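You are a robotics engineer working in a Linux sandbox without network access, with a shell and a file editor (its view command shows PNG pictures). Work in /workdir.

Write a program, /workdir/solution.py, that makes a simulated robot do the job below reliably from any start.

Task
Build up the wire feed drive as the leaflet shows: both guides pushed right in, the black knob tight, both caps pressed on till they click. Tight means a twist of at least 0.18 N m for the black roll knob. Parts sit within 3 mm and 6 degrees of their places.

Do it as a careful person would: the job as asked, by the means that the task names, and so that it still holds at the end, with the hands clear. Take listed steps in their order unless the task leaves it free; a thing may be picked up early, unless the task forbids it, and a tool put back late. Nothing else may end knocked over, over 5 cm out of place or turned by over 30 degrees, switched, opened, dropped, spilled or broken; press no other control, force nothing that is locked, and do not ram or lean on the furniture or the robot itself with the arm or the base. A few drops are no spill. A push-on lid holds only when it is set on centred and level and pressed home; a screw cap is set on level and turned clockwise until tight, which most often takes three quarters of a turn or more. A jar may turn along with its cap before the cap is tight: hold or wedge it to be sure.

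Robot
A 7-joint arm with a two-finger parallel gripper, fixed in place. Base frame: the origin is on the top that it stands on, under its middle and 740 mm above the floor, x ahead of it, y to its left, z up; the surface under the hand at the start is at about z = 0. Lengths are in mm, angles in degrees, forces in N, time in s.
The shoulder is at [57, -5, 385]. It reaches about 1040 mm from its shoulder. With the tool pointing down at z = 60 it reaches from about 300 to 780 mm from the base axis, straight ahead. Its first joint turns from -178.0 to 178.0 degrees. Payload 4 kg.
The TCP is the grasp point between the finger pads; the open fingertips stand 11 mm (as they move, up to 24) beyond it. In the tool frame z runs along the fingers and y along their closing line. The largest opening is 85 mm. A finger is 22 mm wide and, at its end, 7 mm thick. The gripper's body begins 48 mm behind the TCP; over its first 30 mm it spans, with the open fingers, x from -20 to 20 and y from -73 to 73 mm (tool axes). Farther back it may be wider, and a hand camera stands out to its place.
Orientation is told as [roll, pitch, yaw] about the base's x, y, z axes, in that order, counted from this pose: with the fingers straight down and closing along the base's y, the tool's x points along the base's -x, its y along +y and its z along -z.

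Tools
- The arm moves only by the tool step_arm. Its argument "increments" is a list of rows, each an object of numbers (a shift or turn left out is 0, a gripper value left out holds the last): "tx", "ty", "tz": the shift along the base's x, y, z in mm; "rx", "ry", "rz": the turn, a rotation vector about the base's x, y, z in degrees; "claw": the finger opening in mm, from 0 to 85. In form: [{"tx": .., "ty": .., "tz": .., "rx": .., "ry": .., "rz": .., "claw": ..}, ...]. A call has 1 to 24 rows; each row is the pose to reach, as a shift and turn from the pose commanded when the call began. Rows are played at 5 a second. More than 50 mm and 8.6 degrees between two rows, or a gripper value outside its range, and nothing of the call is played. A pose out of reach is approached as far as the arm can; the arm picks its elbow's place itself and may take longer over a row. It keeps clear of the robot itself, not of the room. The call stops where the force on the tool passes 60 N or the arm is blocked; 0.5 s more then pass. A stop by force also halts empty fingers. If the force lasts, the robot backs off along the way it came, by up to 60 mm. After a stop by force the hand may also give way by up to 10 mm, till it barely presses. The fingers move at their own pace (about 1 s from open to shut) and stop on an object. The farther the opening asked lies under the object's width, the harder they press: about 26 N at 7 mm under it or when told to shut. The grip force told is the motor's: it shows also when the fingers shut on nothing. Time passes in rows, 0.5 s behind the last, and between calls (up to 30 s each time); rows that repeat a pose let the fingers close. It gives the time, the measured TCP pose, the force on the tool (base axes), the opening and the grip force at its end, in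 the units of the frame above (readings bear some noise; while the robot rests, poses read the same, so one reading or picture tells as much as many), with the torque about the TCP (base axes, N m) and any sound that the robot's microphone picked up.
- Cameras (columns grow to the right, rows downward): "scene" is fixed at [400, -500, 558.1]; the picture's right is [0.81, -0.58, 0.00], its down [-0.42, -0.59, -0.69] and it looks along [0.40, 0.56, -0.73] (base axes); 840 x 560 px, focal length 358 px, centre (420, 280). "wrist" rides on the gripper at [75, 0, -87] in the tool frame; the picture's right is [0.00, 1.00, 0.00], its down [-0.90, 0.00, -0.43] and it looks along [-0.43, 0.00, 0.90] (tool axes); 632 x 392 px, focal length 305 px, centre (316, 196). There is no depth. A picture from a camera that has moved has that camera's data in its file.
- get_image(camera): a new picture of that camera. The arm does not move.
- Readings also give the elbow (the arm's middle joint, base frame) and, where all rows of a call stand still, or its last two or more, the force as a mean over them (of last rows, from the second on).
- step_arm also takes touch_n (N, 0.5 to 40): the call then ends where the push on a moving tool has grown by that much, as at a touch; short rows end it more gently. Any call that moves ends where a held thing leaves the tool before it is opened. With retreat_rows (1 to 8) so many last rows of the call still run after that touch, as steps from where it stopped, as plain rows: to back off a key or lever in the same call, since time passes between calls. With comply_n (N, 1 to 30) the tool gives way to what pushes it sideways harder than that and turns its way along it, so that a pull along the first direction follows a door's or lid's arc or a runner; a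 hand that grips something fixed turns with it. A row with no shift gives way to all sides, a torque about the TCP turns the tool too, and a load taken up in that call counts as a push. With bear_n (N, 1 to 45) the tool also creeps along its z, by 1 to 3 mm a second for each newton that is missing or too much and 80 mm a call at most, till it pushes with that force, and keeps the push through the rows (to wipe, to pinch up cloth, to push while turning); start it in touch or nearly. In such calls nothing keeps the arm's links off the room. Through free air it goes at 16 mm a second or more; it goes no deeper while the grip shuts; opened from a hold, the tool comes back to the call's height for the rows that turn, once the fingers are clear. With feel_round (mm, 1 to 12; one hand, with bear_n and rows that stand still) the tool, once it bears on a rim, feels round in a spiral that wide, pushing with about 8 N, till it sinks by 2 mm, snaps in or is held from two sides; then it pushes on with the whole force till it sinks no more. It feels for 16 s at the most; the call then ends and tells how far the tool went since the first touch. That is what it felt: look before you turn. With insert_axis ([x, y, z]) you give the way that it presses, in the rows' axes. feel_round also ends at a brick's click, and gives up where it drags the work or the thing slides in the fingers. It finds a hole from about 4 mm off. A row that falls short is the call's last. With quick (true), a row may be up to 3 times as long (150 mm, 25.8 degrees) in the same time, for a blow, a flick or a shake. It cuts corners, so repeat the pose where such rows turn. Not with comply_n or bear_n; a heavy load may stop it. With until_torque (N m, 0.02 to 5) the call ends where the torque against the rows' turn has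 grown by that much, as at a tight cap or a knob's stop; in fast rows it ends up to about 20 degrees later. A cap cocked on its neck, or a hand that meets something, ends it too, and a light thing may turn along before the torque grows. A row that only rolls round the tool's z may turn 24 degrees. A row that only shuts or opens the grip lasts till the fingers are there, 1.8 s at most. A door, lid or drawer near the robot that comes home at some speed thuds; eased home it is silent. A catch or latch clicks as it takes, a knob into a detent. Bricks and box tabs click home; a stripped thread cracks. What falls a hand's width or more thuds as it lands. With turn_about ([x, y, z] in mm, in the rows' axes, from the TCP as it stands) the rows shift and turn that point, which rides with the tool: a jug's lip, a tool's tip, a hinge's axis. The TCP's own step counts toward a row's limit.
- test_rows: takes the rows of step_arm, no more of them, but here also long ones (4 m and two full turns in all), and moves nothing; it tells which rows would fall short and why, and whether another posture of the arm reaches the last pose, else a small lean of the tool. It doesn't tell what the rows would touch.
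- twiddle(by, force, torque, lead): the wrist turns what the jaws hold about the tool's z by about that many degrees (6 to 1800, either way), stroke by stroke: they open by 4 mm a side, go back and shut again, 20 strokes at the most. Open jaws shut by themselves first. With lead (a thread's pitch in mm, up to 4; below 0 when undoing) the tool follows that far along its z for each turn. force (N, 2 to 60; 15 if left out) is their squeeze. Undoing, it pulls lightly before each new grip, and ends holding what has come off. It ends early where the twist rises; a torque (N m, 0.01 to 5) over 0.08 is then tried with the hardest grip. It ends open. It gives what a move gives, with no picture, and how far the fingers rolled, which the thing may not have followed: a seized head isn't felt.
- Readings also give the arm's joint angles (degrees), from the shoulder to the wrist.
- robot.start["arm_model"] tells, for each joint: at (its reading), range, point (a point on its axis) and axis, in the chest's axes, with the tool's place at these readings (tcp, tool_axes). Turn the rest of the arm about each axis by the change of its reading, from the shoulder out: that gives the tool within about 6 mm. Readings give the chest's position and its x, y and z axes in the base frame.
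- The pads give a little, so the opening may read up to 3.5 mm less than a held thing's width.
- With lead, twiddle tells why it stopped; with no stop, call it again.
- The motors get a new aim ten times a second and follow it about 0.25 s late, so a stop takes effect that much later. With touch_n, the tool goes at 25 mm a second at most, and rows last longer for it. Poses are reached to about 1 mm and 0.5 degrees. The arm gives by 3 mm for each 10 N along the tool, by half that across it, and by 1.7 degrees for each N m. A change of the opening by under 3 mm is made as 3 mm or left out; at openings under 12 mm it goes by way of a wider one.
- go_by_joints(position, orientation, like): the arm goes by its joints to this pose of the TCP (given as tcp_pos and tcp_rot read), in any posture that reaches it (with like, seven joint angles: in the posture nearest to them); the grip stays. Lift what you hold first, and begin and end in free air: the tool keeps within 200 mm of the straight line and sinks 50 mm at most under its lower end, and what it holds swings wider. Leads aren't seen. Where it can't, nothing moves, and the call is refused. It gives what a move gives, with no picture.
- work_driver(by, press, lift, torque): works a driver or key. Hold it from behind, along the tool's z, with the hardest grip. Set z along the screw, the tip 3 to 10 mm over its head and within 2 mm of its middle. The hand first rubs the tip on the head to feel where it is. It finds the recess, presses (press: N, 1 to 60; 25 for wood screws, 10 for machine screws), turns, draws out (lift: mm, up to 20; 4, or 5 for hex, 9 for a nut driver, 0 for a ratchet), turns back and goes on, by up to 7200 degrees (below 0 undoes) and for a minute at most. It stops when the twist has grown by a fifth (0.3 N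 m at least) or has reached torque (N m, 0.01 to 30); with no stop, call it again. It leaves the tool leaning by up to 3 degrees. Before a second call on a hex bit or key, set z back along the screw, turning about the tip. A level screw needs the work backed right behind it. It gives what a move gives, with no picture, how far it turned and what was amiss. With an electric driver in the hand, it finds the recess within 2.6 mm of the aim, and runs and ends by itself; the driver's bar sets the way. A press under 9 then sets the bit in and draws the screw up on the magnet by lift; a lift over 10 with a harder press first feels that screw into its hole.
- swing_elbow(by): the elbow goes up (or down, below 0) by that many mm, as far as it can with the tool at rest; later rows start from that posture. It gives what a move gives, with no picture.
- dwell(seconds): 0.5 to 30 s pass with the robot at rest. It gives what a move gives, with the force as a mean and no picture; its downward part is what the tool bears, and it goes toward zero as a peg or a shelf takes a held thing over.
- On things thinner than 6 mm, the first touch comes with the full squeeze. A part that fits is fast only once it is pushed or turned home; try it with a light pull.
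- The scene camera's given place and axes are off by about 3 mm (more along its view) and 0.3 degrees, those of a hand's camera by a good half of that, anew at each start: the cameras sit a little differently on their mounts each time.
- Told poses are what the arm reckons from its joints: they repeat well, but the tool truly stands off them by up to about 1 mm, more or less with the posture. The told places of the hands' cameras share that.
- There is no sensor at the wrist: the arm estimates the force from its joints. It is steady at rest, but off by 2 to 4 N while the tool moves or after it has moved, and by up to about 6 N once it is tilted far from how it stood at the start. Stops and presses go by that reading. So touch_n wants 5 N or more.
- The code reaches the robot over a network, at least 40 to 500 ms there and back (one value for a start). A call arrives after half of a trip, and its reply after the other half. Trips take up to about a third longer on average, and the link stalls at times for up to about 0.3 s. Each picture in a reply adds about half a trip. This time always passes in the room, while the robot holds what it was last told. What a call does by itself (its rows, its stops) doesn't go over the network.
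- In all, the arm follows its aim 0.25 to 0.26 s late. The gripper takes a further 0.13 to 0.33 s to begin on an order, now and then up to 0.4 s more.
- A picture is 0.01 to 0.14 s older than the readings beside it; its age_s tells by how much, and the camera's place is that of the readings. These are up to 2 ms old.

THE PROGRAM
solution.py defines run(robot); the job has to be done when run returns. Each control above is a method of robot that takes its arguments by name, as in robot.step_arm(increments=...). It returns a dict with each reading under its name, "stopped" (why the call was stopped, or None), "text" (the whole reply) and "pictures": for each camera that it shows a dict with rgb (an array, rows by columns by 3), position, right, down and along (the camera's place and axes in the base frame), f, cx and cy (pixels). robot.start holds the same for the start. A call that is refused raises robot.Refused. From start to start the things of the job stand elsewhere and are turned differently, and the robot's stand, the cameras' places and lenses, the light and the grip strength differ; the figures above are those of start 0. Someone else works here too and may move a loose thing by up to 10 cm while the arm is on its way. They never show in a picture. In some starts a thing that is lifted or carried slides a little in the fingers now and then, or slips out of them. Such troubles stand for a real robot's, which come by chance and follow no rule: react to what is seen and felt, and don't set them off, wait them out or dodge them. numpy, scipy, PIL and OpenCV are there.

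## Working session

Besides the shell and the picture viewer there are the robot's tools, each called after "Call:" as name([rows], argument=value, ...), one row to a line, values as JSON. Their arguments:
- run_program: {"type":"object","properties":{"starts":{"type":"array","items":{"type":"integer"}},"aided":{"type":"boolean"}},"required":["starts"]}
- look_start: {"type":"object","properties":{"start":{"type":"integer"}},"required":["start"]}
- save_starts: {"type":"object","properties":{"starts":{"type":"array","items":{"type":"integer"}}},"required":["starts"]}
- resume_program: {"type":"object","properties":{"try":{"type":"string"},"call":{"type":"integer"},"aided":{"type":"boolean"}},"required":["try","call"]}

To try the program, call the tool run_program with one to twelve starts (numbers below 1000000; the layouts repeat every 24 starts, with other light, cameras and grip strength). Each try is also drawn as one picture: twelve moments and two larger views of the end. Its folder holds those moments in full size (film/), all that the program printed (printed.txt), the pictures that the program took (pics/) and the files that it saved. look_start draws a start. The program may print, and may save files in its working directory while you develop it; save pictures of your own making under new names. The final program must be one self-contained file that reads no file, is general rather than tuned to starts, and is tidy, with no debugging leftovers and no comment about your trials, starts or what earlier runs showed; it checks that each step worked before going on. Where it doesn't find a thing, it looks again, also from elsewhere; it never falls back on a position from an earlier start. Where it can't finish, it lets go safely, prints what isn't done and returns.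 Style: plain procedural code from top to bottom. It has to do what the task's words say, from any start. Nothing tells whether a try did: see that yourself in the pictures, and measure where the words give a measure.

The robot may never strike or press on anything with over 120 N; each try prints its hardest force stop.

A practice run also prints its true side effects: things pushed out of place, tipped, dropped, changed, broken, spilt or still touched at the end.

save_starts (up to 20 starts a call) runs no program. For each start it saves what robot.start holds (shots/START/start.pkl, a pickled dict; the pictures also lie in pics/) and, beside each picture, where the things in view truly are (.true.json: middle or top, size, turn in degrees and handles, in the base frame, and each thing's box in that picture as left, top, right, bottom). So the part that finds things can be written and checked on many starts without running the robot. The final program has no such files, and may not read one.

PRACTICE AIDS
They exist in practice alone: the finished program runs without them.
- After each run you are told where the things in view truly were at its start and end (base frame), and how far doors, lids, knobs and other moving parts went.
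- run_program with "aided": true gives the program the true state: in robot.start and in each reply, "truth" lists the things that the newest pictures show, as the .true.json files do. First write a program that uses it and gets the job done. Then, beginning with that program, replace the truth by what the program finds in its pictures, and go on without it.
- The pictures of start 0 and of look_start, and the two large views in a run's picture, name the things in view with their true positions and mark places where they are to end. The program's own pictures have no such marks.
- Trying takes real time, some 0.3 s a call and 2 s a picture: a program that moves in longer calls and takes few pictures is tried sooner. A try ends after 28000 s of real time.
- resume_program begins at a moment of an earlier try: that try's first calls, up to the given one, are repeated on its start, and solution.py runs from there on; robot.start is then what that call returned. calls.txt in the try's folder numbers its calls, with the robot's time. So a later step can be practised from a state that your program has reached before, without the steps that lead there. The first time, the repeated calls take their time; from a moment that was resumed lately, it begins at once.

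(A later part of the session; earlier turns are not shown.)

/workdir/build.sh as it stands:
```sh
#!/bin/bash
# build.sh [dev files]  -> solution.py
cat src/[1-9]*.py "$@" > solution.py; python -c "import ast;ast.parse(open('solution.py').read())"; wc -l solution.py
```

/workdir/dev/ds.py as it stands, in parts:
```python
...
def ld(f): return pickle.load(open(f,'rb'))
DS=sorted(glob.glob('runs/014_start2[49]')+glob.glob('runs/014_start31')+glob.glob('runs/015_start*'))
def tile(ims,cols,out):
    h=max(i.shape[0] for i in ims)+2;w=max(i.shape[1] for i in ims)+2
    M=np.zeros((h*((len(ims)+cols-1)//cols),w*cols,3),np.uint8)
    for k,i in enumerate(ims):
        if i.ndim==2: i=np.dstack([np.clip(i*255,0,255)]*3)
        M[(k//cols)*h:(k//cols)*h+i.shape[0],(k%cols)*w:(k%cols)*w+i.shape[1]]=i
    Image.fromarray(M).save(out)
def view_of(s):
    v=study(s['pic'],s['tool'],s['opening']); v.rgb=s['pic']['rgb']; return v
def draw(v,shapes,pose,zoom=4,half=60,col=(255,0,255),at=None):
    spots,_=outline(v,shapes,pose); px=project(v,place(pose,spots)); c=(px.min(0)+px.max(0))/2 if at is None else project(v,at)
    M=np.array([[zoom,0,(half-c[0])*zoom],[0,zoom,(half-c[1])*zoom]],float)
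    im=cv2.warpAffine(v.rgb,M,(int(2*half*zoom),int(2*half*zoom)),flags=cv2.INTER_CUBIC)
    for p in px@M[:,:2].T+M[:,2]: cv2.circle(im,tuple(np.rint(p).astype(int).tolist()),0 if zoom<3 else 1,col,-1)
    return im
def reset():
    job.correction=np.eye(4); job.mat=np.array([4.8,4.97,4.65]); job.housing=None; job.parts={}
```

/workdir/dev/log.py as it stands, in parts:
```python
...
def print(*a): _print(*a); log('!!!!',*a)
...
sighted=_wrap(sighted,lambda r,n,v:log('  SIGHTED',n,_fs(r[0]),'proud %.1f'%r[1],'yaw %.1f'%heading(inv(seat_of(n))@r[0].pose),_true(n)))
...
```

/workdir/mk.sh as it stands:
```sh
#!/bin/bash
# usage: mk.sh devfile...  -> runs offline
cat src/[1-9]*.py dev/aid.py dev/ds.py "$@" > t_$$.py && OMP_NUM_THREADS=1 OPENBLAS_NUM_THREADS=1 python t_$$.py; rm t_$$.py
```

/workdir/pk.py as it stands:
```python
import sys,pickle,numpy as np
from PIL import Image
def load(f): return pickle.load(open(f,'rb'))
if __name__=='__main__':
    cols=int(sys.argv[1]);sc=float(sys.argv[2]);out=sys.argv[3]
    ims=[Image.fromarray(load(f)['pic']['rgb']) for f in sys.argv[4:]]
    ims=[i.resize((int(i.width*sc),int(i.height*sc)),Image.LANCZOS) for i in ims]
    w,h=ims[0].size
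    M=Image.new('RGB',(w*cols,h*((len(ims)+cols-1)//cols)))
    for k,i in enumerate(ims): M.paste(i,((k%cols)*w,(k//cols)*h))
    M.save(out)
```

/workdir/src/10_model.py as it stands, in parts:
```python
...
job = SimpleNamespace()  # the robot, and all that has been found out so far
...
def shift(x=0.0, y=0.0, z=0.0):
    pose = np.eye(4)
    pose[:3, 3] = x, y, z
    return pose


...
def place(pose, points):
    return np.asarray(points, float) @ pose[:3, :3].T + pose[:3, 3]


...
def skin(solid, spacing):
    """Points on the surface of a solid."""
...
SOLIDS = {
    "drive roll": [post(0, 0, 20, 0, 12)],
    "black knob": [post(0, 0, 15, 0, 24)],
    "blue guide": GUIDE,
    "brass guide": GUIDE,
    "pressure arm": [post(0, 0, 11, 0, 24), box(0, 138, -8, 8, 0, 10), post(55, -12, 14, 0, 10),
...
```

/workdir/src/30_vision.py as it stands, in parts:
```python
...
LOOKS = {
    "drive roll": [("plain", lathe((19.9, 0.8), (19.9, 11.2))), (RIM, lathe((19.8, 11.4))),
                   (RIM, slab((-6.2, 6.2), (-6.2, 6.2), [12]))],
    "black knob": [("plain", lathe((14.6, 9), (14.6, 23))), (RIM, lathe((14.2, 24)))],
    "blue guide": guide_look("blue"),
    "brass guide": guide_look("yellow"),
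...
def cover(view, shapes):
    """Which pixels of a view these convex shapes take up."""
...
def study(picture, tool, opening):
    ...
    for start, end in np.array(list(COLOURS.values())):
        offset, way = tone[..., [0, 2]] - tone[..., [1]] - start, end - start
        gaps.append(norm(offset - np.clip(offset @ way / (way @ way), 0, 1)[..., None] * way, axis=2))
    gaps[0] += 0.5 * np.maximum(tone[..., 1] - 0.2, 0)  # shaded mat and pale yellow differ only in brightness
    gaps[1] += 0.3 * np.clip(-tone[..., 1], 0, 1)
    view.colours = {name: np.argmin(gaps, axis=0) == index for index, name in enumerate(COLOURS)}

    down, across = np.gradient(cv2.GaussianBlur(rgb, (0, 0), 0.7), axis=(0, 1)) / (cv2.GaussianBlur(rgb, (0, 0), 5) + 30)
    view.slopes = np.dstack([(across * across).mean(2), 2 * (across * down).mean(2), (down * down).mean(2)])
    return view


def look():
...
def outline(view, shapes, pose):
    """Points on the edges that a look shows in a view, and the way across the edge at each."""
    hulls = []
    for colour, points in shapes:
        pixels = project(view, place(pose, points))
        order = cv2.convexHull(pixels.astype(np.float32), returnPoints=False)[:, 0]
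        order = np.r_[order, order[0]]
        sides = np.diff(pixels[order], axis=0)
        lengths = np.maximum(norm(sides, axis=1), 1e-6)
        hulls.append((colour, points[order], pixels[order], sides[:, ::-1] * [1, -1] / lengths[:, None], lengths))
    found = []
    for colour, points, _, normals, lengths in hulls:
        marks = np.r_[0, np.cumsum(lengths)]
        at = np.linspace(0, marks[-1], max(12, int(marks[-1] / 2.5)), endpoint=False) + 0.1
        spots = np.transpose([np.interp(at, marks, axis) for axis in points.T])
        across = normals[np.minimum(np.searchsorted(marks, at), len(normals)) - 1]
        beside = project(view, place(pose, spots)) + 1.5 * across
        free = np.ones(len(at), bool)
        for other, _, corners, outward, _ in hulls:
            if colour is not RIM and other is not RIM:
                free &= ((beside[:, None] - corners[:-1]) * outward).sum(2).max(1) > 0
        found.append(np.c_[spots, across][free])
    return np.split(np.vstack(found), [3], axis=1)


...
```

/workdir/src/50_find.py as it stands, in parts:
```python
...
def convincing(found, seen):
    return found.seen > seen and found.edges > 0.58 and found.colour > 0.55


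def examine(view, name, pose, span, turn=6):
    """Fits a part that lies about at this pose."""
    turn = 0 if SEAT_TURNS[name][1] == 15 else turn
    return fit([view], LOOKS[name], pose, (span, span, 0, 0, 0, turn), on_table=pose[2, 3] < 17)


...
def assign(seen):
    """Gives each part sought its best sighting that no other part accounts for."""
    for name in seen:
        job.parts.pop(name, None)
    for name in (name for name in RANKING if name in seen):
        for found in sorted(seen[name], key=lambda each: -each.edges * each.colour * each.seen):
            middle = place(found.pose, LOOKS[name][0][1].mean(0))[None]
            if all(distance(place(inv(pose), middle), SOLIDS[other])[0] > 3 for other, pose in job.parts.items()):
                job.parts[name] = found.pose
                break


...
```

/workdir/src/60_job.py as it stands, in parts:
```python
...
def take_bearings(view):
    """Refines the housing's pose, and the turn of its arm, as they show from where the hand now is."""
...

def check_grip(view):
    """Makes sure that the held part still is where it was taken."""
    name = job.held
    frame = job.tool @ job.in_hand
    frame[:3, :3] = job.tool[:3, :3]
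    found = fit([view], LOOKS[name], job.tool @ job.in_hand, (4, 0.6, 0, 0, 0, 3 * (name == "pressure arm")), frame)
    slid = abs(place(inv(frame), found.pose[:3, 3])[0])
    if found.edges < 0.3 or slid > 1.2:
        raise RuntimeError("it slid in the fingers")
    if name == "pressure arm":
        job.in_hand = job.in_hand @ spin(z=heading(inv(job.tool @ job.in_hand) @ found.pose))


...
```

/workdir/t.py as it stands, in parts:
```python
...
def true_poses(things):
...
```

```bash
cd /workdir && python - <<'E'
p='src/30_vision.py'; s=open(p).read()
s=s.replace('''(down * down).mean(2)])
    return view''','''(down * down).mean(2)])
    rough = cv2.erode(view.slopes[..., 0] + view.slopes[..., 2], np.ones((2, 2))) > 0.04 ** 2
    view.colours["even"] = view.colours["plain"] & ~rough
    return view''')
s=s.replace('''"black knob": [("plain", lathe''','''"black knob": [("even", lathe''')
open(p,'w').write(s)
p='src/50_find.py'; s=open(p).read()
s=s.replace('''            middle = place(found.pose, LOOKS[name][0][1].mean(0))[None]
''','''            middle = place(found.pose, [LOOKS[name][0][1].mean(0) * [1, 1, 0.3]])
''')
open(p,'w').write(s)
E
cat > dev/t9.py <<'E'
cal=ld('v/cal.pkl')
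for d in DS:
    reset(); job.correction,job.housing=cal[d]
    out={}
    for f in sorted(glob.glob(d+'/survey*.pkl')+glob.glob(d+'/hover*.pkl')):
        s=ld(f); v=view_of(s); tp=true_poses(s['truth'])
        for n in ('black knob','pressure roller'):
            if n in tp:
                P=shift(*tp[n][:2,3])
                r=examine(v,'black knob',P,4)
                if r.seen>0.6: out.setdefault(n,[]).append((round(float(r.edges),2),round(float(r.colour),2)))
    print(d[-7:],*[f"\n   {n} {a}" for n,a in sorted(out.items())])
E
./mk.sh dev/t9.py
```

```text
start24 
   black knob [(0.78, 0.79), (0.83, 0.65), (0.77, 0.73)] 
   pressure roller [(0.48, 0.28), (0.58, 0.16), (0.23, 0.18), (0.81, 0.17)]
start29 
   black knob [(0.66, 0.85), (0.78, 0.78), (0.65, 0.79), (0.79, 0.66), (0.66, 0.72)] 
   pressure roller [(0.27, 0.29), (0.29, 0.2), (0.29, 0.27), (0.66, 0.14), (0.63, 0.18)]Traceback (most recent call last):
  File "/workdir/t_3884.py", line 1243, in <module>
    r=examine(v,'black knob',P,4)
  File "/workdir/t_3884.py", line 807, in examine
    return fit([view], LOOKS[name], pose, (span, span, 0, 0, 0, turn), on_table=pose[2, 3] < 17)
  File "/workdir/t_3884.py", line 534, in fit
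    for view, pixels, across, rates, seen in edges(amounts):
                                             ~~~~~^^^^^^^^^
  File "/workdir/t_3884.py", line 528, in edges
    yield view, pixels, across, np.stack(rates, axis=2), shown(hidden, pixels)
                                                         ~~~~~^^^^^^^^^^^^^^^^
  File "/workdir/t_3884.py", line 494, in shown
    return sample((~hidden).astype(np.float32), pixels[None])[0] > 0.99
           ~~~~~~^^^^^^^^^^^^^^^^^^^^^^^^^^^^^^^^^^^^^^^^^^^^
  File "/workdir/t_3884.py", line 392, in sample
    return cv2.remap(image, pixels.astype(np.float32), None, cv2.INTER_LINEAR)
           ~~~~~~~~~^^^^^^^^^^^^^^^^^^^^^^^^^^^^^^^^^^^^^^^^^^^^^^^^^^^^^^^^^^
cv2.error: OpenCV(4.12.0) /io/opencv/modules/imgproc/src/imgwarp.cpp:1713: error: (-215:Assertion failed) dst.cols < SHRT_MAX && dst.rows < SHRT_MAX && src.cols < SHRT_MAX && src.rows < SHRT_MAX in function 'remap'
```

```bash
cd /workdir && sed -i 's|at = np.linspace(0, marks\[-1\], max(12, int(marks\[-1\] / 2.5)), endpoint=False) + 0.1|at = np.linspace(0, marks[-1], int(np.clip(marks[-1] / 2.5, 12, 400)), endpoint=False) + 0.1|' src/30_vision.py && ./mk.sh dev/t9.py
```

```text
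start24 
   black knob [(0.78, 0.79), (0.83, 0.65), (0.77, 0.73)] 
   pressure roller [(0.48, 0.28), (0.58, 0.16), (0.23, 0.18), (0.81, 0.17)]
start29 
   black knob [(0.66, 0.85), (0.78, 0.78), (0.65, 0.79), (0.79, 0.66), (0.66, 0.72)] 
   pressure roller [(0.27, 0.29), (0.29, 0.2), (0.29, 0.27), (0.66, 0.14), (0.63, 0.18)]
start31 
   black knob [(0.55, 0.85), (0.72, 0.8), (0.75, 0.81), (0.77, 0.72)] 
   pressure roller [(0.31, 0.11), (0.31, 0.16), (0.35, 0.28), (0.31, 0.15), (0.7, 0.21), (0.8, 0.21)]
start25 
   black knob [(0.65, 0.86), (0.58, 0.82), (0.77, 0.74), (0.66, 0.78), (0.85, 0.74)] 
   pressure roller [(0.28, 0.55), (0.31, 0.38), (0.42, 0.36), (0.53, 0.3), (0.73, 0.23)]
start26 
   black knob [(0.78, 0.77), (0.77, 0.9), (0.89, 0.74)] 
   pressure roller [(0.29, 0.54), (0.34, 0.69), (0.28, 0.16), (0.43, 0.29), (0.34, 0.16), (0.29, 0.17), (0.84, 0.24)]
start27 
   black knob [(0.72, 0.82), (0.6, 0.87), (0.7, 0.86), (0.77, 0.72), (0.83, 0.69), (0.61, 0.71)] 
   pressure roller [(0.26, 0.25), (0.29, 0.17), (0.3, 0.25), (0.4, 0.28), (0.3, 0.19), (0.67, 0.2), (0.28, 0.16), (0.79, 0.23)]
start30 
   black knob [(0.71, 0.86), (0.73, 0.85), (0.74, 0.86), (0.86, 0.82), (0.86, 0.66)] 
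   pressure roller [(0.34, 0.24), (0.34, 0.21), (0.34, 0.29), (0.67, 0.18)]
start32 
   black knob [(0.66, 0.81), (0.71, 0.8), (0.68, 0.64), (0.77, 0.69), (0.86, 0.58)] 
   pressure roller [(0.32, 0.29), (0.28, 0.24), (0.51, 0.27), (0.47, 0.14), (0.35, 0.14), (0.84, 0.2)]
start34 
   black knob [(0.74, 0.77), (0.66, 0.86), (0.65, 0.85), (0.82, 0.7), (0.83, 0.71)] 
   pressure roller [(0.26, 0.19), (0.52, 0.31), (0.67, 0.13)]
start37 
   black knob [(0.74, 0.91), (0.66, 0.83), (0.77, 0.8), (0.81, 0.58)] 
   pressure roller [(0.5, 0.38), (0.31, 0.19), (0.49, 0.3), (0.4, 0.18)]
start38 
   black knob [(0.65, 0.89), (0.76, 0.8), (0.69, 0.93), (0.77, 0.82), (0.8, 0.7), (0.78, 0.71)] 
   pressure roller [(0.34, 0.3), (0.56, 0.31), (0.57, 0.2), (0.85, 0.21)]
```

```bash
cd /workdir && python - <<'E'
p='src/50_find.py'; s=open(p).read()
s=s.replace("found.edges > 0.58 and found.colour > 0.55","found.edges > 0.55 and found.colour > 0.5")
open(p,'w').write(s)
p='src/60_job.py'; s=open(p).read()
s=s.replace('''            check_grip(view)
            take_bearings(view)''','''            check_grip(view)
            view.hand |= cover(view, [place(job.tool @ job.in_hand, skin(solid, 4) * 1.05) for solid in SOLIDS[name]])
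            take_bearings(view)''')
open(p,'w').write(s)
E
./build.sh dev/log.py
```

```text
1232 solution.py
```

Call:
run_program(starts=[25], aided=true)

```text
start 25: the program ran to its end; ended at 1248 s after 420 calls; force stops 0; side effects: none; picture: runs/018_start25/film.png
truly, at the start (base frame, mm): square-bored drive roll middle [817.0, -197.0, 6.0], turned 43.0 degrees; pressure arm middle [611.0, -54.0, 20.0], turned -174.0 degrees; pressure roller middle [371.0, -156.0, 6.0], turned 84.0 degrees; blue inlet guide middle [313.0, -305.0, 18.0], turned 90.0 degrees; brass outlet guide middle [317.0, -245.0, 18.0], turned -90.0 degrees; orange-knobbed tensioner middle [797.0, -311.0, 10.0], turned -121.0 degrees; black roll knob middle [687.0, -257.0, 12.0], turned -48.0 degrees; red pivot cap middle [299.0, -167.0, 8.0], turned -169.0 degrees; yellow axle cap middle [442.0, -111.0, 8.0], turned 24.0 degrees; feed drive leaflet middle [610.0, -489.0, 133.0], turned 179.0 degrees
truly, at the end (base frame, mm): square-bored drive roll middle [520.0, -274.0, 78.0], turned -90.0 degrees; pressure arm middle [511.0, -319.0, 82.0], turned 180.0 degrees; brass outlet guide middle [474.0, -295.0, 78.0], turned 90.0 degrees; orange-knobbed tensioner middle [577.0, -137.0, 10.0], turned -45.0 degrees; black roll knob middle [520.0, -274.0, 96.0], turned -10.0 degrees; yellow axle cap middle [520.0, -310.0, 93.0], turned 9.0 degrees; feed drive leaflet middle [610.0, -489.0, 133.0], turned 179.0 degrees; red tray middle [130.0, -250.0, 12.0], turned 180.0 degrees
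truly, parts that move: light switch rocker turns from -7 (shut) to 7 (open) degrees: 7 at the start, 7 to 7 on the way, 7 at the end
tensioner: it slid in the fingers
tensioner: it slid in the fingers
tensioner: it slid in the fingers
tensioner: it slid in the fingers
tensioner: it slid in the fingers
Stopped: the tensioner could not be fitted. Not done: tensioner.
```

```bash
cd /workdir && sed -n '/MOUNT black/,$p' runs/018_start25/log.txt | cut -c1-190 | sed 's/the force on the tool changed by as much as was ask/TOUCH/' | head -190
```

```text
MOUNT black knob t145 cpu12
TAKE black knob t145 cpu12
  grip fits=True turn45 w30 tilt0 room7.1 open44 at [-164.1, -37.5, 0.2]
  look p015 t154.4 H[-164.2, -37.5, 88.4] F[-0.5, -0.3, 1.8] w44.7  
  examine black knob seen1.00 edges0.61 col0.87 moved [-2.8  0.4] TRUE [-169.0, -38.1, 12.2] tool[3.8, 3.1, 76.2] yaw132 tilt0
    move {'touch_n': 8} to [-166.9, -37.2, 33.5] t159.8 H[-166.9, -37.4, 33.5] F[-1.8, -0.6, 1.0] w44.7  
PUT_ON_PIN black knob t165 cpu13
  look p016 t171.9 H[0.4, -21.1, 172.1] F[-2.0, -0.9, 0.5] w29.7  
  INHAND black knob seen0.78 edges0.36 col0.95 [ 0.01 -1.05 -0.  ] [ 0.  0. -0.] TRUE [-0.9, -21.7, 151.2] tool[0.6, 1.3, 20.9] yaw176 tilt0
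  bearings 2 seen0.62 edges0.93 col0.99 [ 0.11 -0.48 -0.08] turn -0.00
    move {'touch_n': 8} to [-0.0, -20.7, 131.8] t176.0 H[0.0, -21.2, 131.5] F[-2.4, -0.3, 0.2] w29.7  
    move {'touch_n': 8} to [-0.0, -20.4, 115.3] t178.4 H[-0.9, -19.8, 123.8] F[-1.5, -0.8, 1.6] w29.7  in row 7: TOUCHe
  look p017 t181.9 H[0.1, -20.5, 178.9] F[-1.2, -0.6, -1.7] w34.5  
  bearings 2 seen0.76 edges0.90 col0.98 [-0.16 -0.27  0.04] turn -0.00
  SIGHTED black knob seen1.00 edges0.41 col0.93 proud 8.4 yaw -0.0 TRUE [-1.9, -19.9, 102.2] tool[-0.2, 1.9, 76.6] yaw176 tilt0
TIGHTEN_KNOB 8.4 t182 cpu14
    move {'touch_n': 8} to [-0.0, -20.5, 125.7] t189.4 H[1.1, -20.7, 125.5] F[-2.0, 0.0, 0.4] w40.5  
  look p018 t372.7 H[0.0, -20.1, 181.0] F[-1.2, 0.8, -2.1] w44.1  
  SIGHTED black knob seen1.00 edges0.55 col0.87 proud -0.9 yaw -0.0 TRUE [-1.9, -20.9, 96.2] tool[-0.9, -0.9, 84.8] yaw170 tilt0
MOUNT blue guide t373 cpu14
TAKE blue guide t373 cpu14
  grip fits=True turn180 w15 tilt0 room7.3 open29 at [202.5, 10.6, 18.4]
  look p019 t384.4 H[188.6, 11.1, 92.5] F[0.3, 0.4, -0.5] w28.8  
  examine blue guide seen1.00 edges0.74 col0.89 moved [-1.1 -1.3] TRUE [205.2, 9.4, 18.2] tool[16.7, 1.3, 74.3] yaw-90 tilt90
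    move {'touch_n': 8} to [187.4, 9.3, 37.7] t389.6 H[187.6, 9.7, 38.0] F[-3.0, -0.3, 0.4] w28.8  
PUT_IN_BORE blue guide t395 cpu14
  look p020 t401.6 H[-107.5, 0.1, 142.3] F[-0.3, -0.3, -0.4] w14.7  
  INHAND blue guide seen0.84 edges0.72 col0.78 [-0.27 -0.79  0.  ] [0. 0. 0.] TRUE [-89.8, -0.6, 123.2] tool[17.7, 0.7, 19.1] yaw99 tilt90
  bearings 2 seen0.38 edges0.91 col1.00 [-0.27  1.56  1.18] turn -0.00
    move {'touch_n': 8} to [-107.8, 0.0, 97.6] t405.9 H[-107.8, -0.1, 97.6] F[-1.2, -0.7, 0.7] w14.7  
    move {'touch_n': 7} to [-89.7, 0.0, 97.6] t408.5 H[-95.6, 0.1, 98.0] F[0.3, -1.1, -1.4] w14.7  in row 8: TOUCHe
    move {} to [-91.1, 0.1, 98.0] t410.2 H[-95.3, 0.1, 98.3] F[5.0, -0.8, -3.1] w14.7  
    move {} to [-86.6, -0.0, 97.2] t411.9 H[-92.4, -0.0, 98.4] F[6.8, -2.4, -3.0] w14.7  
    move {} to [-82.1, 0.6, 96.4] t413.7 H[-87.6, 0.2, 98.2] F[8.3, -1.6, -1.4] w14.7  
    move {} to [-77.6, 0.7, 96.3] t415.4 H[-83.5, 0.0, 98.2] F[7.7, -0.7, -2.0] w14.7  
    move {} to [-73.1, 0.6, 95.9] t417.2 H[-79.1, 0.4, 98.2] F[8.4, 0.2, 0.2] w14.7  
    move {} to [-68.6, -0.1, 96.5] t419.0 H[-73.9, 0.1, 98.2] F[7.9, -1.5, -0.5] w14.7  
    move {} to [-64.1, 0.1, 96.7] t420.8 H[-70.0, 0.3, 98.0] F[8.3, 0.0, -1.9] w14.7  
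    move {} to [-59.6, -0.5, 96.5] t422.5 H[-65.2, 0.2, 98.2] F[7.2, -2.0, -0.7] w14.7  
  look p021 t427.6 H[-65.8, -0.3, 153.5] F[-1.2, -0.5, -2.4] w18.3  
  bearings 2 seen0.41 edges0.90 col1.00 [0.23 1.31 0.69] turn -0.00
  SIGHTED blue guide seen1.00 edges0.45 col0.88 proud 0.2 yaw -0.0 TRUE [-47.8, 0.2, 78.2] tool[17.7, -0.4, 75.4] yaw139 tilt90
PUSH_GUIDE blue guide 0.2 t428 cpu15
    move {'touch_n': 8} to [-94.2, 0.0, 97.2] t435.3 H[-94.2, -0.3, 97.0] F[-1.0, -0.7, 0.3] w0.0  
    move {'touch_n': 6} to [-85.0, -0.0, 97.2] t437.3 H[-87.6, -0.2, 97.6] F[3.5, -1.2, -0.2] w0.0  
    move {} to [-80.5, -0.0, 97.2] t439.1 H[-87.4, -0.3, 97.9] F[10.1, -2.8, -0.3] w0.0  
    move {} to [-76.0, 0.7, 97.0] t440.9 H[-87.2, -0.3, 98.7] F[17.1, -2.2, -0.4] w0.0  
    move {} to [-71.5, 1.2, 96.4] t442.8 H[-87.3, -0.3, 98.8] F[25.2, -4.1, -3.0] w0.0  
    move {} to [-67.0, 2.4, 94.7] t444.5 H[-87.3, -0.3, 98.7] F[29.8, -2.8, -2.1] w0.0  
    move {} to [-63.6, 3.1, 93.4] t446.1 H[-87.3, -0.2, 98.7] F[29.7, -1.1, -1.9] w0.0  
    move {} to [-60.2, 3.1, 92.1] t447.7 H[-87.2, -0.0, 98.5] F[30.6, 2.2, -2.4] w0.0  
    move {} to [-57.3, 1.7, 90.8] t449.4 H[-87.4, 0.2, 98.0] F[31.7, 1.0, -2.2] w0.0  
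    move {} to [-54.9, 0.7, 89.8] t451.1 H[-87.2, 0.2, 98.1] F[31.1, 1.7, -1.6] w0.0  
    move {} to [-52.2, -0.7, 89.0] t453.1 H[-87.6, 0.5, 98.0] F[-0.1, -1.8, -1.3] w0.0  in row 3: the arm was blocked; the commanded pose is now the m
  look p022 t457.4 H[-93.1, -0.0, 152.7] F[-1.7, 0.7, -1.1] w0.0  
  SIGHTED blue guide seen1.00 edges0.44 col0.88 proud 0.3 yaw -0.0 TRUE [-47.8, 0.2, 78.2] tool[45.6, 0.2, 74.3] yaw23 tilt90
MOUNT brass guide t457 cpu15
TAKE brass guide t457 cpu15
  grip fits=True turn180 w15 tilt0 room7.3 open29 at [209.4, -48.1, 18.4]
  look p023 t474.6 H[223.6, -48.1, 92.0] F[-0.9, 0.6, 0.2] w28.8  
  examine brass guide seen1.00 edges0.53 col0.75 moved [0.4 1.5] TRUE [201.0, -50.6, 18.2] tool[22.7, -2.8, 73.8] yaw90 tilt90
SEARCH brass guide t475 cpu15
  look p024 t486.8 H[209.6, -78.6, 168.5] F[-2.1, 0.2, -3.3] w28.8  
  look p025 t504.4 H[208.7, -17.7, 218.3] F[-1.6, 0.0, 0.0] w28.8  
  look p026 t519.0 H[-129.2, 9.4, 218.0] F[-1.5, 0.3, -1.0] w28.8  
  look p027 t523.4 H[130.9, 9.2, 218.5] F[0.3, -1.4, -3.2] w28.8  
  look p028 t526.5 H[130.8, -161.0, 218.7] F[-0.3, -0.3, -2.3] w28.8  
TAKE brass guide t526 cpu17
  grip fits=True turn180 w15 tilt0 room7.1 open29 at [209.4, -47.9, 18.2]
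  look p029 t538.7 H[223.3, -48.4, 92.6] F[-1.2, 0.5, -1.3] w28.8  
  examine brass guide seen1.00 edges0.53 col0.77 moved [0.3 1.9] TRUE [201.0, -50.6, 18.2] tool[22.2, -2.5, 74.4] yaw90 tilt90
SEARCH brass guide t539 cpu17
  look p030 t550.8 H[210.3, -78.3, 168.9] F[-1.4, -0.5, -3.4] w28.8  
  look p031 t568.4 H[208.9, -17.0, 218.2] F[-1.3, -0.6, -0.2] w28.8  
  look p032 t582.8 H[-129.2, 9.4, 218.2] F[-0.5, 0.0, -2.3] w28.8  
  look p033 t587.3 H[130.5, 9.0, 218.3] F[0.7, -1.1, -2.9] w28.8  
  look p034 t590.5 H[130.4, -161.4, 218.3] F[-1.2, -0.9, -3.1] w28.8  
TAKE brass guide t590 cpu18
  grip fits=True turn180 w15 tilt0 room7.1 open29 at [209.2, -47.9, 18.2]
  look p035 t602.6 H[222.7, -48.2, 92.4] F[-0.2, -0.1, -1.2] w28.8  
  examine brass guide seen1.00 edges0.54 col0.75 moved [0.3 1.9] TRUE [201.0, -50.6, 18.2] tool[21.7, -3.0, 74.2] yaw90 tilt90
SEARCH brass guide t603 cpu19
  look p036 t614.6 H[209.6, -78.9, 168.6] F[-0.5, -2.0, -2.4] w28.8  
  look p037 t632.3 H[208.4, -17.5, 218.2] F[-1.9, -0.8, -1.2] w28.8  
  look p038 t646.9 H[-130.2, 9.5, 218.7] F[-0.9, -0.7, -1.8] w28.8  
  look p039 t651.4 H[130.9, 8.9, 218.2] F[-1.4, -1.5, -2.4] w28.8  
  look p040 t654.5 H[130.3, -160.9, 218.2] F[-0.5, -2.7, -3.4] w28.8  
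TAKE brass guide t654 cpu20
  grip fits=True turn180 w15 tilt0 room7.1 open29 at [209.5, -49.0, 18.2]
  look p041 t666.8 H[223.3, -49.5, 92.2] F[-0.6, -0.5, -1.2] w28.8  
  examine brass guide seen1.00 edges0.55 col0.78 moved [0.3 1. ] TRUE [201.0, -50.6, 18.2] tool[22.4, -1.3, 74.0] yaw90 tilt90
    move {'touch_n': 8} to [223.2, -50.3, 37.5] t672.0 H[223.5, -49.9, 37.4] F[0.1, -1.2, -0.1] w28.8  
PUT_IN_BORE brass guide t677 cpu21
  look p042 t682.9 H[108.9, 0.0, 141.6] F[-1.6, -0.4, -1.1] w14.7  
  INHAND brass guide seen0.69 edges0.69 col0.67 [-0.37  0.2   0.  ] [ 0. -0.  0.] TRUE [86.2, -0.2, 123.2] tool[22.7, -0.3, 18.4] yaw-91 tilt90
  bearings 2 seen0.38 edges0.96 col0.99 [0.49 0.18 1.45] turn -0.00
    move {'touch_n': 8} to [108.3, 0.0, 97.2] t687.1 H[108.2, 0.3, 97.0] F[0.2, -0.8, -0.3] w14.7  
    move {'touch_n': 7} to [90.3, -0.2, 97.4] t689.7 H[95.6, -0.1, 96.9] F[0.4, -1.5, -2.8] w14.7  in row 8: TOUCHe
    move {} to [91.1, -0.1, 96.9] t691.5 H[95.6, -0.1, 97.3] F[-5.1, -0.2, 0.1] w14.7  
    move {} to [86.6, -0.7, 97.9] t693.2 H[92.4, -0.4, 97.4] F[-8.5, 0.3, -0.4] w14.7  
    move {} to [82.1, -1.3, 98.6] t695.0 H[88.0, -0.5, 97.5] F[-6.2, -1.2, -2.7] w14.7  
    move {} to [77.6, -1.2, 98.4] t696.8 H[84.0, -0.0, 97.1] F[-9.0, -2.0, -1.7] w14.7  
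    move {} to [73.1, -1.1, 98.7] t698.5 H[80.0, 0.0, 97.6] F[-8.8, -1.7, -3.6] w14.7  
    move {} to [68.6, -1.1, 98.0] t700.3 H[74.8, -0.3, 97.1] F[-8.3, -1.8, -2.7] w14.7  
    move {} to [64.1, -0.9, 98.0] t702.1 H[69.9, -0.3, 97.3] F[-8.0, -0.2, -1.1] w14.7  
    move {} to [59.6, -1.4, 98.4] t703.9 H[66.5, -0.1, 97.4] F[-10.1, -1.9, -2.3] w14.7  
    move {} to [55.1, -1.3, 98.4] t705.6 H[66.5, -0.3, 97.4] F[-16.2, -1.5, -1.7] w14.7  
    move {} to [50.6, -1.3, 98.6] t707.4 H[66.3, -0.2, 97.3] F[-22.9, -1.5, 1.5] w14.7  
  look p043 t712.0 H[68.3, -0.5, 153.0] F[-0.1, -1.5, -1.3] w18.3  
  bearings 2 seen0.40 edges0.95 col0.99 [-0.03  0.41  1.08] turn -0.00
  SIGHTED brass guide seen1.00 edges0.32 col0.77 proud 0.5 yaw -0.0 TRUE [44.2, -0.1, 78.2] tool[23.8, 0.2, 74.9] yaw-101 tilt91
PUSH_GUIDE brass guide 0.5 t712 cpu21
    move {'touch_n': 8} to [94.5, 0.0, 97.2] t719.4 H[94.6, -0.3, 97.0] F[-0.4, 0.3, -0.2] w0.0  
    move {'touch_n': 6} to [85.0, -0.0, 97.2] t721.4 H[86.4, 0.2, 96.9] F[-5.9, -0.7, 0.2] w0.0  
    move {} to [80.5, 0.0, 97.2] t723.3 H[86.3, 0.3, 96.7] F[-11.3, -0.1, 2.3] w0.0  
    move {} to [76.0, -0.3, 98.1] t725.2 H[85.9, 0.2, 97.0] F[-16.5, -1.0, 2.5] w0.0  
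    move {} to [71.5, -0.2, 99.0] t727.0 H[85.9, 0.2, 97.0] F[-23.7, -1.8, 2.5] w0.0  
    move {} to [67.0, 0.2, 99.9] t728.7 H[86.0, 0.3, 96.9] F[-28.8, -0.1, 3.8] w0.0  
    move {} to [62.5, -0.1, 101.3] t730.5 H[85.9, 0.3, 96.9] F[-34.1, -1.1, 4.2] w0.0  
    move {} to [60.1, -0.0, 102.9] t732.1 H[86.0, 0.2, 96.9] F[-36.6, -1.1, 0.7] w0.0  
  look p044 t736.4 H[92.2, 0.1, 151.8] F[-1.3, -1.5, -0.8] w0.0  
  SIGHTED brass guide seen1.00 edges0.37 col0.76 proud 0.1 yaw -0.0 TRUE [44.2, -0.1, 78.2] tool[47.6, -0.2, 73.8] yaw-90 tilt90
MOUNT pressure arm t736 cpu21
TAKE pressure arm t736 cpu21
  grip fits=True turn75 w22 tilt0 room44.1 open36 at [-152.3, -238.1, 0.2]
  look p045 t746.2 H[-152.3, -237.7, 91.2] F[-0.5, 1.0, -0.9] w36.0  
  examine pressure arm seen1.00 edges0.67 col0.97 moved [-4.  -0.6] TRUE [-93.6, -240.6, 20.2] tool[-7.0, -58.2, 71.1] yaw6 tilt0
    move {'touch_n': 8} to [-156.2, -239.1, 36.3] t751.7 H[-156.2, -238.9, 36.2] F[-1.5, -0.7, -0.7] w36.0  
PUT_ON_PIN pressure arm t757 cpu22
  look p046 t762.6 H[-55.5, 31.8, 153.0] F[-2.0, -0.1, -0.8] w21.3  
  INHAND pressure arm seen0.78 edges0.59 col0.99 [ 0.15 -0.77 -0.  ] [-0.   0.  -0.2] TRUE [7.2, 23.0, 136.2] tool[-7.6, -62.9, 17.0] yaw-0 tilt0
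  bearings 2 seen1.00 edges0.90 col0.99 [-0.07  1.14 -0.02] turn -0.00
    move {'touch_n': 8} to [-55.0, 32.2, 133.5] t767.1 H[-54.7, 32.3, 133.4] F[-1.4, -0.1, -3.5] w21.3  
    move {'touch_n': 8} to [-55.1, 32.1, 96.0] t771.4 H[-55.5, 32.3, 98.6] F[-3.6, 0.7, 3.2] w21.3  
  look p047 t775.2 H[-55.2, 31.7, 151.3] F[-0.9, 0.2, -2.1] w26.7  
  bearings 2 seen1.00 edges0.90 col0.99 [ 0.02  0.5  -0.05] turn -0.00
  bearings 6 seen1.00 edges0.75 col0.99 [0. 0. 0.] turn -0.23
  SIGHTED pressure arm seen1.00 edges0.75 col0.99 proud 0.0 yaw -0.3 TRUE [6.3, 22.4, 82.3] tool[-7.7, -61.7, 69.0] yaw-0 tilt0
MOUNT red cap t775 cpu23
TAKE red cap t775 cpu23
  grip fits=True turn75 w22 tilt0 room23.8 open36 at [221.6, -128.7, 0.3]
  look p048 t787.2 H[221.3, -128.8, 81.6] F[-0.1, -0.1, -0.4] w35.7  
  examine red cap seen1.00 edges0.67 col1.00 moved [-0.9 -0.4] TRUE [218.8, -130.3, 8.3] tool[2.1, 2.0, 73.3] yaw11 tilt0
    move {'touch_n': 8} to [220.7, -129.0, 26.4] t792.6 H[220.7, -129.4, 26.5] F[-0.3, -0.7, -1.2] w35.7  
PUT_ON_PIN red cap t798 cpu24
  look p049 t805.9 H[-55.2, 31.7, 167.0] F[-0.5, -2.5, -0.9] w21.6  
  INHAND red cap seen0.80 edges0.78 col0.99 [ 0.24 -1.2   0.  ] [-0. -0. -0.] TRUE [-55.7, 30.6, 149.3] tool[1.1, 0.6, 17.7] yaw26 tilt0
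  bearings 2 seen1.00 edges0.90 col0.99 [ 0.28 -0.4   0.03] turn -0.00
  bearings 6 seen1.00 edges0.75 col0.99 [0. 0. 0.] turn -0.26
    move {'touch_n': 8} to [-55.0, 31.7, 124.2] t810.4 H[-54.8, 31.4, 123.3] F[-1.4, -2.3, -0.9] w21.6  
    move {'touch_n': 8} to [-55.1, 31.8, 110.7] t812.8 H[-56.2, 32.0, 113.9] F[-1.7, 0.3, 3.8] w21.6  
  look p050 t816.8 H[-55.5, 31.7, 165.6] F[0.0, -1.8, -1.8] w26.4  
  bearings 2 seen1.00 edges0.91 col0.99 [-0.11  0.05  0.18] turn -0.00
  bearings 6 seen1.00 edges0.59 col0.88 [0. 0. 0.] turn -0.24
  SIGHTED red cap seen1.00 edges0.70 col1.00 proud 1.1 yaw -0.0 TRUE [-56.8, 31.0, 96.1] tool[0.7, 1.3, 69.3] yaw26 tilt0
PRESS_CAP red cap 1.1 t817 cpu25
    move {'touch_n': 6} to [-55.0, 32.0, 124.7] t824.1 H[-55.7, 32.5, 127.1] F[-1.4, -0.9, 4.0] w0.0  
    move {} to [-55.0, 32.0, 120.2] t825.8 H[-55.7, 32.7, 127.0] F[-3.4, -0.2, 11.1] w0.0  
    move {} to [-54.2, 31.6, 115.7] t827.6 H[-55.7, 32.7, 126.9] F[-4.8, 0.4, 16.9] w0.0  
    move {} to [-52.8, 31.0, 111.2] t829.3 H[-56.0, 32.8, 126.6] F[-5.8, 1.7, 23.8] w0.0  
    move {} to [-50.9, 29.8, 106.7] t831.1 H[-55.3, 32.6, 125.9] F[-4.9, 0.7, 26.1] w0.0 snap 
  look p051 t834.1 H[-55.1, 32.3, 181.9] F[0.7, -0.4, -1.8] w0.0  
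  SIGHTED red cap seen1.00 edges0.68 col1.00 proud 1.0 yaw -0.0 TRUE [-56.8, 31.0, 95.1] tool[1.1, 1.6, 86.8] yaw26 tilt0
MOUNT pressure roller t834 cpu26
STRAIGHTEN_ARM t834 cpu26
TAKE pressure roller t834 cpu26
  grip fits=True turn90 w30 tilt0 room35.3 open44 at [149.9, -138.4, 0.1]
  look p052 t844.9 H[150.1, -135.2, 81.2] F[-0.4, -0.8, 0.1] w44.4  
  examine pressure roller seen1.00 edges0.79 col0.92 moved [-0.5 -1.3] TRUE [146.6, -140.7, 6.1] tool[5.4, 3.4, 75.1] yaw-96 tilt0
    move {'touch_n': 8} to [149.4, -136.1, 26.4] t850.3 H[149.7, -135.7, 26.8] F[-0.6, -2.0, 0.2] w44.4  
PUT_ON_PIN pressure roller t856 cpu27
  look p053 t862.4 H[-0.2, 18.5, 153.1] F[-0.4, -0.8, -0.2] w29.7  
  INHAND pressure roller seen0.87 edges0.82 col1.00 [-1.09 -0.67  0.  ] [ 0. -0. -0.] TRUE [-1.9, 13.8, 133.1] tool[4.7, 1.6, 20.0] yaw-97 tilt0
  bearings 2 seen1.00 edges0.89 col0.99 [ 0.02 -0.37 -0.2 ] turn -0.00
  bearings 6 seen0.87 edges0.47 col0.90 [-0.  0.  0.] turn -0.18
    move {'touch_n': 8} to [-0.0, 19.2, 123.2] t867.0 H[-0.3, 19.2, 123.4] F[-0.8, -2.2, 0.2] w29.7  
    move {'touch_n': 8} to [0.1, 19.2, 96.7] t870.3 H[-0.4, 19.0, 98.7] F[-0.9, -1.2, 1.8] w29.7  
  look p054 t874.3 H[0.4, 18.9, 151.9] F[-0.1, -1.1, -2.4] w34.8  
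  bearings 2 seen1.00 edges0.89 col0.99 [ 0.09 -0.07 -0.04] turn -0.00
  bearings 6 seen0.94 edges0.56 col0.91 [-0.  0.  0.] turn -0.34
  SIGHTED pressure roller seen1.00 edges0.72 col1.00 proud -0.3 yaw 0.0 TRUE [-2.0, 14.2, 78.4] tool[4.7, 2.0, 73.6] yaw-97 tilt0
MOUNT yellow cap t874 cpu28
STRAIGHTEN_ARM t874 cpu28
TAKE yellow cap t874 cpu28
  grip fits=True turn105 w18 tilt0 room33.9 open32 at [78.0, -182.4, 0.4]
  look p055 t883.8 H[78.4, -182.5, 81.7] F[0.4, -1.8, 0.9] w31.5  
  examine yellow cap seen1.00 edges0.75 col1.00 moved [-1.3 -1.1] TRUE [75.3, -185.0, 8.4] tool[1.4, 3.5, 73.3] yaw-156 tilt0
    move {'touch_n': 8} to [76.7, -183.5, 26.6] t889.1 H[76.3, -183.5, 27.0] F[1.0, -2.2, -0.8] w31.5  
PUT_ON_PIN yellow cap t894 cpu29
  look p056 t900.3 H[0.3, 15.1, 165.3] F[-0.3, -0.5, -0.7] w17.7  
```

```bash
cd /workdir && sed -n '/PUT_ON_PIN yellow/,$p' runs/018_start25/log.txt | cut -c1-190 | sed 's/the force on the tool changed by as much as was ask/TOUCH/' | head -60; R=runs/018_start25; python pk.py 3 0.8 v/a.png $R/p023.pkl $R/p043.pkl $R/p060.pkl $R/p016.pkl $R/p017.pkl $R/p058.pkl
```

```text
PUT_ON_PIN yellow cap t894 cpu29
  look p056 t900.3 H[0.3, 15.1, 165.3] F[-0.3, -0.5, -0.7] w17.7  
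  INHAND yellow cap seen0.81 edges0.81 col0.91 [-0.81 -0.39  0.  ] [0. 0. 0.] TRUE [-1.0, 14.2, 147.4] tool[0.9, 1.3, 17.9] yaw-171 tilt0
  bearings 2 seen1.00 edges0.89 col1.00 [-0.29  0.12  0.07] turn -0.00
  bearings 6 seen0.95 edges0.57 col0.91 [-0.  0.  0.] turn -0.31
    move {'touch_n': 8} to [-0.1, 15.3, 122.6] t904.8 H[-0.1, 14.9, 122.3] F[-0.5, -1.3, -0.6] w17.7  
    move {'touch_n': 8} to [-0.1, 15.5, 109.1] t907.1 H[-0.6, 15.4, 112.5] F[-2.6, -0.7, 5.0] w17.7  
  look p057 t911.1 H[0.1, 15.2, 164.1] F[0.5, -0.5, -1.7] w22.8  
  bearings 2 seen1.00 edges0.91 col0.99 [ 0.13 -0.26  0.08] turn -0.00
  bearings 6 seen0.95 edges0.56 col0.80 [-0.  0.  0.] turn -0.33
  SIGHTED yellow cap seen1.00 edges0.72 col0.97 proud 2.4 yaw 0.0 TRUE [-1.8, 14.4, 94.2] tool[1.2, 1.8, 69.8] yaw-171 tilt0
PRESS_CAP yellow cap 2.4 t911 cpu30
    move {'touch_n': 6} to [-0.1, 15.2, 122.7] t918.4 H[-0.6, 15.0, 125.2] F[-0.8, -0.7, 2.6] w0.0  
    move {} to [-0.1, 15.2, 118.2] t920.2 H[-0.7, 15.1, 125.0] F[-3.0, 1.9, 10.8] w0.0  
    move {} to [0.8, 14.1, 113.7] t921.9 H[-0.6, 15.0, 124.0] F[-3.2, 1.8, 15.7] w0.0 snap 
  look p058 t924.8 H[-0.6, 14.8, 180.3] F[-0.5, -1.3, -1.6] w0.0  
  SIGHTED yellow cap seen1.00 edges0.71 col0.97 proud 0.7 yaw 0.0 TRUE [-1.8, 14.4, 93.2] tool[0.6, 1.0, 87.1] yaw-171 tilt0
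MOUNT tensioner t925 cpu30
STRAIGHTEN_ARM t925 cpu30
TAKE tensioner t925 cpu30
  grip fits=False turn0 w6 tilt15 room33.1 open20 at [-230.3, -9.0, 0.2]
  look p059 t930.9 H[-245.1, -0.2, 84.5] F[-0.7, -0.9, -1.3] w20.1  
  examine tensioner seen1.00 edges0.69 col0.82 moved [0.  0.8] TRUE [-278.8, 16.3, 10.2] tool[-17.4, 3.1, 81.4] yaw59 tilt0
    move {'touch_n': 8} to [-257.8, 6.3, 31.4] t936.3 H[-257.3, 6.3, 31.0] F[1.3, -0.2, -0.4] w20.1  
SET_DOWN t942 cpu31
    move {'touch_n': 6} to [-86.9, -135.3, 27.8] t964.9 H[-87.2, -134.4, 31.8] F[-0.6, -0.9, -0.4] w6.0  in row 12: TOUCH
TAKE tensioner t968 cpu31
  grip fits=True turn0 w6 tilt0 room13.4 open20 at [-60.0, -120.0, 0.0]
  look p060 t972.9 H[-86.1, -134.6, 84.4] F[-0.5, 1.0, -1.0] w20.1  
  examine tensioner seen1.00 edges0.67 col0.82 moved [-1.  -1.2] TRUE [-108.4, -146.3, 10.2] tool[-25.3, -0.7, 74.2] yaw120 tilt0
    move {'touch_n': 8} to [-85.7, -133.5, 29.2] t978.3 H[-85.3, -133.6, 28.8] F[-1.1, -2.8, 0.9] w20.1  
PUT_ON_PIN tensioner t984 cpu32
  look p061 t1001.2 H[72.2, -2.3, 167.0] F[-0.9, -0.8, -0.3] w6.0  
  INHAND tensioner seen0.62 edges0.64 col0.92 [-2.42 -0.45  0.  ] [-0. -0. -0.] TRUE [71.2, 22.1, 149.2] tool[-24.4, 1.2, 17.8] yaw-0 tilt0
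!!!! tensioner: it slid in the fingers
SET_DOWN t1001 cpu32
    move {'touch_n': 6} to [-41.1, -140.9, 25.8] t1022.5 H[-41.6, -140.6, 28.9] F[0.3, -1.0, -1.4] w6.0  in row 12: TOUCH
MOUNT tensioner t1026 cpu32
STRAIGHTEN_ARM t1026 cpu32
TAKE tensioner t1026 cpu32
  grip fits=True turn0 w6 tilt0 room17.8 open20 at [-20.0, -120.0, 0.0]
  look p062 t1029.1 H[-41.7, -141.1, 83.8] F[-0.5, -1.8, -3.0] w20.1  
  examine tensioner seen1.00 edges0.62 col0.81 moved [ 0.3 -0.1] TRUE [-60.4, -158.4, 10.2] tool[-25.5, -1.0, 73.6] yaw135 tilt0
    move {'touch_n': 8} to [-41.6, -141.3, 29.2] t1034.5 H[-41.7, -141.0, 29.2] F[-0.3, -1.0, -0.1] w20.1  
PUT_ON_PIN tensioner t1040 cpu33
  look p063 t1056.5 H[72.2, -2.2, 168.1] F[0.5, -0.9, -2.0] w6.0  
  INHAND tensioner seen0.62 edges0.62 col0.91 [-1.37 -0.84  0.  ] [-0. -0.  0.] TRUE [71.2, 21.1, 149.2] tool[-23.3, 1.1, 18.9] yaw-0 tilt0
!!!! tensioner: it slid in the fingers
SET_DOWN t1056 cpu33
    move {'touch_n': 6} to [-41.2, -141.0, 26.2] t1077.8 H[-42.0, -141.0, 29.3] F[-0.5, -1.5, -1.8] w6.0  in row 12: TOUCH
MOUNT tensioner t1081 cpu34
STRAIGHTEN_ARM t1081 cpu34
TAKE tensioner t1081 cpu34
  grip fits=True turn0 w6 tilt0 room17.9 open20 at [-20.0, -120.0, 0.0]
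  look p064 t1084.4 H[-40.9, -140.9, 84.1] F[0.6, -1.4, -1.4] w20.1  
  examine tensioner seen1.00 edges0.63 col0.83 moved [-0.2 -0.6] TRUE [-60.4, -158.4, 10.2] tool[-26.4, -1.3, 73.9] yaw135 tilt0
    move {'touch_n': 8} to [-41.5, -140.7, 29.2] t1089.8 H[-42.0, -140.4, 29.1] F[-0.5, -1.1, -0.6] w20.1  
PUT_ON_PIN tensioner t1095 cpu34
  look p065 t1111.6 H[72.1, -1.7, 167.3] F[0.3, -0.7, -2.3] w6.0  
  INHAND tensioner seen0.60 edges0.62 col0.92 [-2.31 -1.18  0.  ] [ 0. -0.  0.] TRUE [71.2, 22.1, 149.2] tool[-23.8, 0.9, 18.1] yaw-0 tilt1
```

View /workdir/v/a.png

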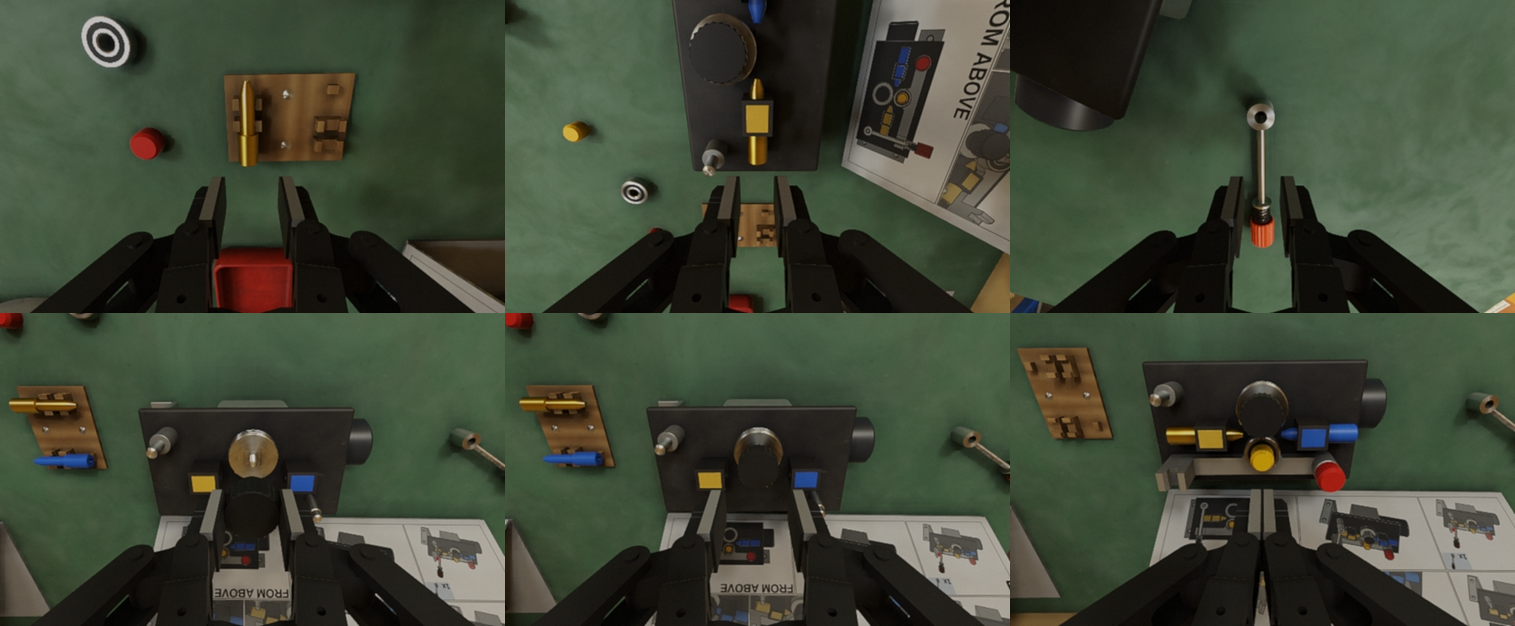

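```bash
cd /workdir && cat >> dev/ds.py <<'E'
def load_state(f):
    s=ld(f)
    if not hasattr(job,'mat'): job.mat=np.array([4.8,4.97,4.65])
    job.correction=s['correction']; job.housing=s['housing']; job.parts=dict(s['parts']); job.tool=s['tool']; job.opening=s['opening']
    job.held=s['held']; job.in_hand=s['in_hand']; job.placed=s['placed']; job.arm_turn=s['arm_turn']; job.leaflets=s['leaflets']
    return s,view_of(s)
def fs(f): return f"seen{f.seen:.2f} edges{f.edges:.2f} col{f.colour:.2f}"
E
cat > dev/t10.py <<'E'
R='runs/018_start25/'
ims=[]
s,v=load_state(R+'p062.pkl'); f=examine(v,'tensioner',job.parts['tensioner'],7); ims.append(draw(v,LOOKS['tensioner'],f.pose,zoom=2.5,half=110))
for p in ('p063','p065'):
    s,v=load_state(R+p+'.pkl'); ims.append(draw(v,LOOKS['tensioner'],job.tool@job.in_hand,zoom=2.5,half=110,at=(job.tool@job.in_hand@shift(30,0,10))[:3,3]))
s,v=load_state(R+'p023.pkl'); f=examine(v,'brass guide',job.parts['brass guide'],7); ims.append(draw(v,LOOKS['brass guide'],f.pose,zoom=4,half=68.75))
s,v=load_state(R+'p043.pkl'); f,_=sighted('brass guide',v); ims.append(draw(v,LOOKS['brass guide'],f.pose,zoom=4,half=68.75))
s,v=load_state(R+'p016.pkl'); ims.append(draw(v,LOOKS['black knob'],job.tool@job.in_hand,zoom=4,half=68.75))
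tile(ims,3,'v/a.png')
E
./mk.sh dev/t10.py
```

```text
(no output)
```

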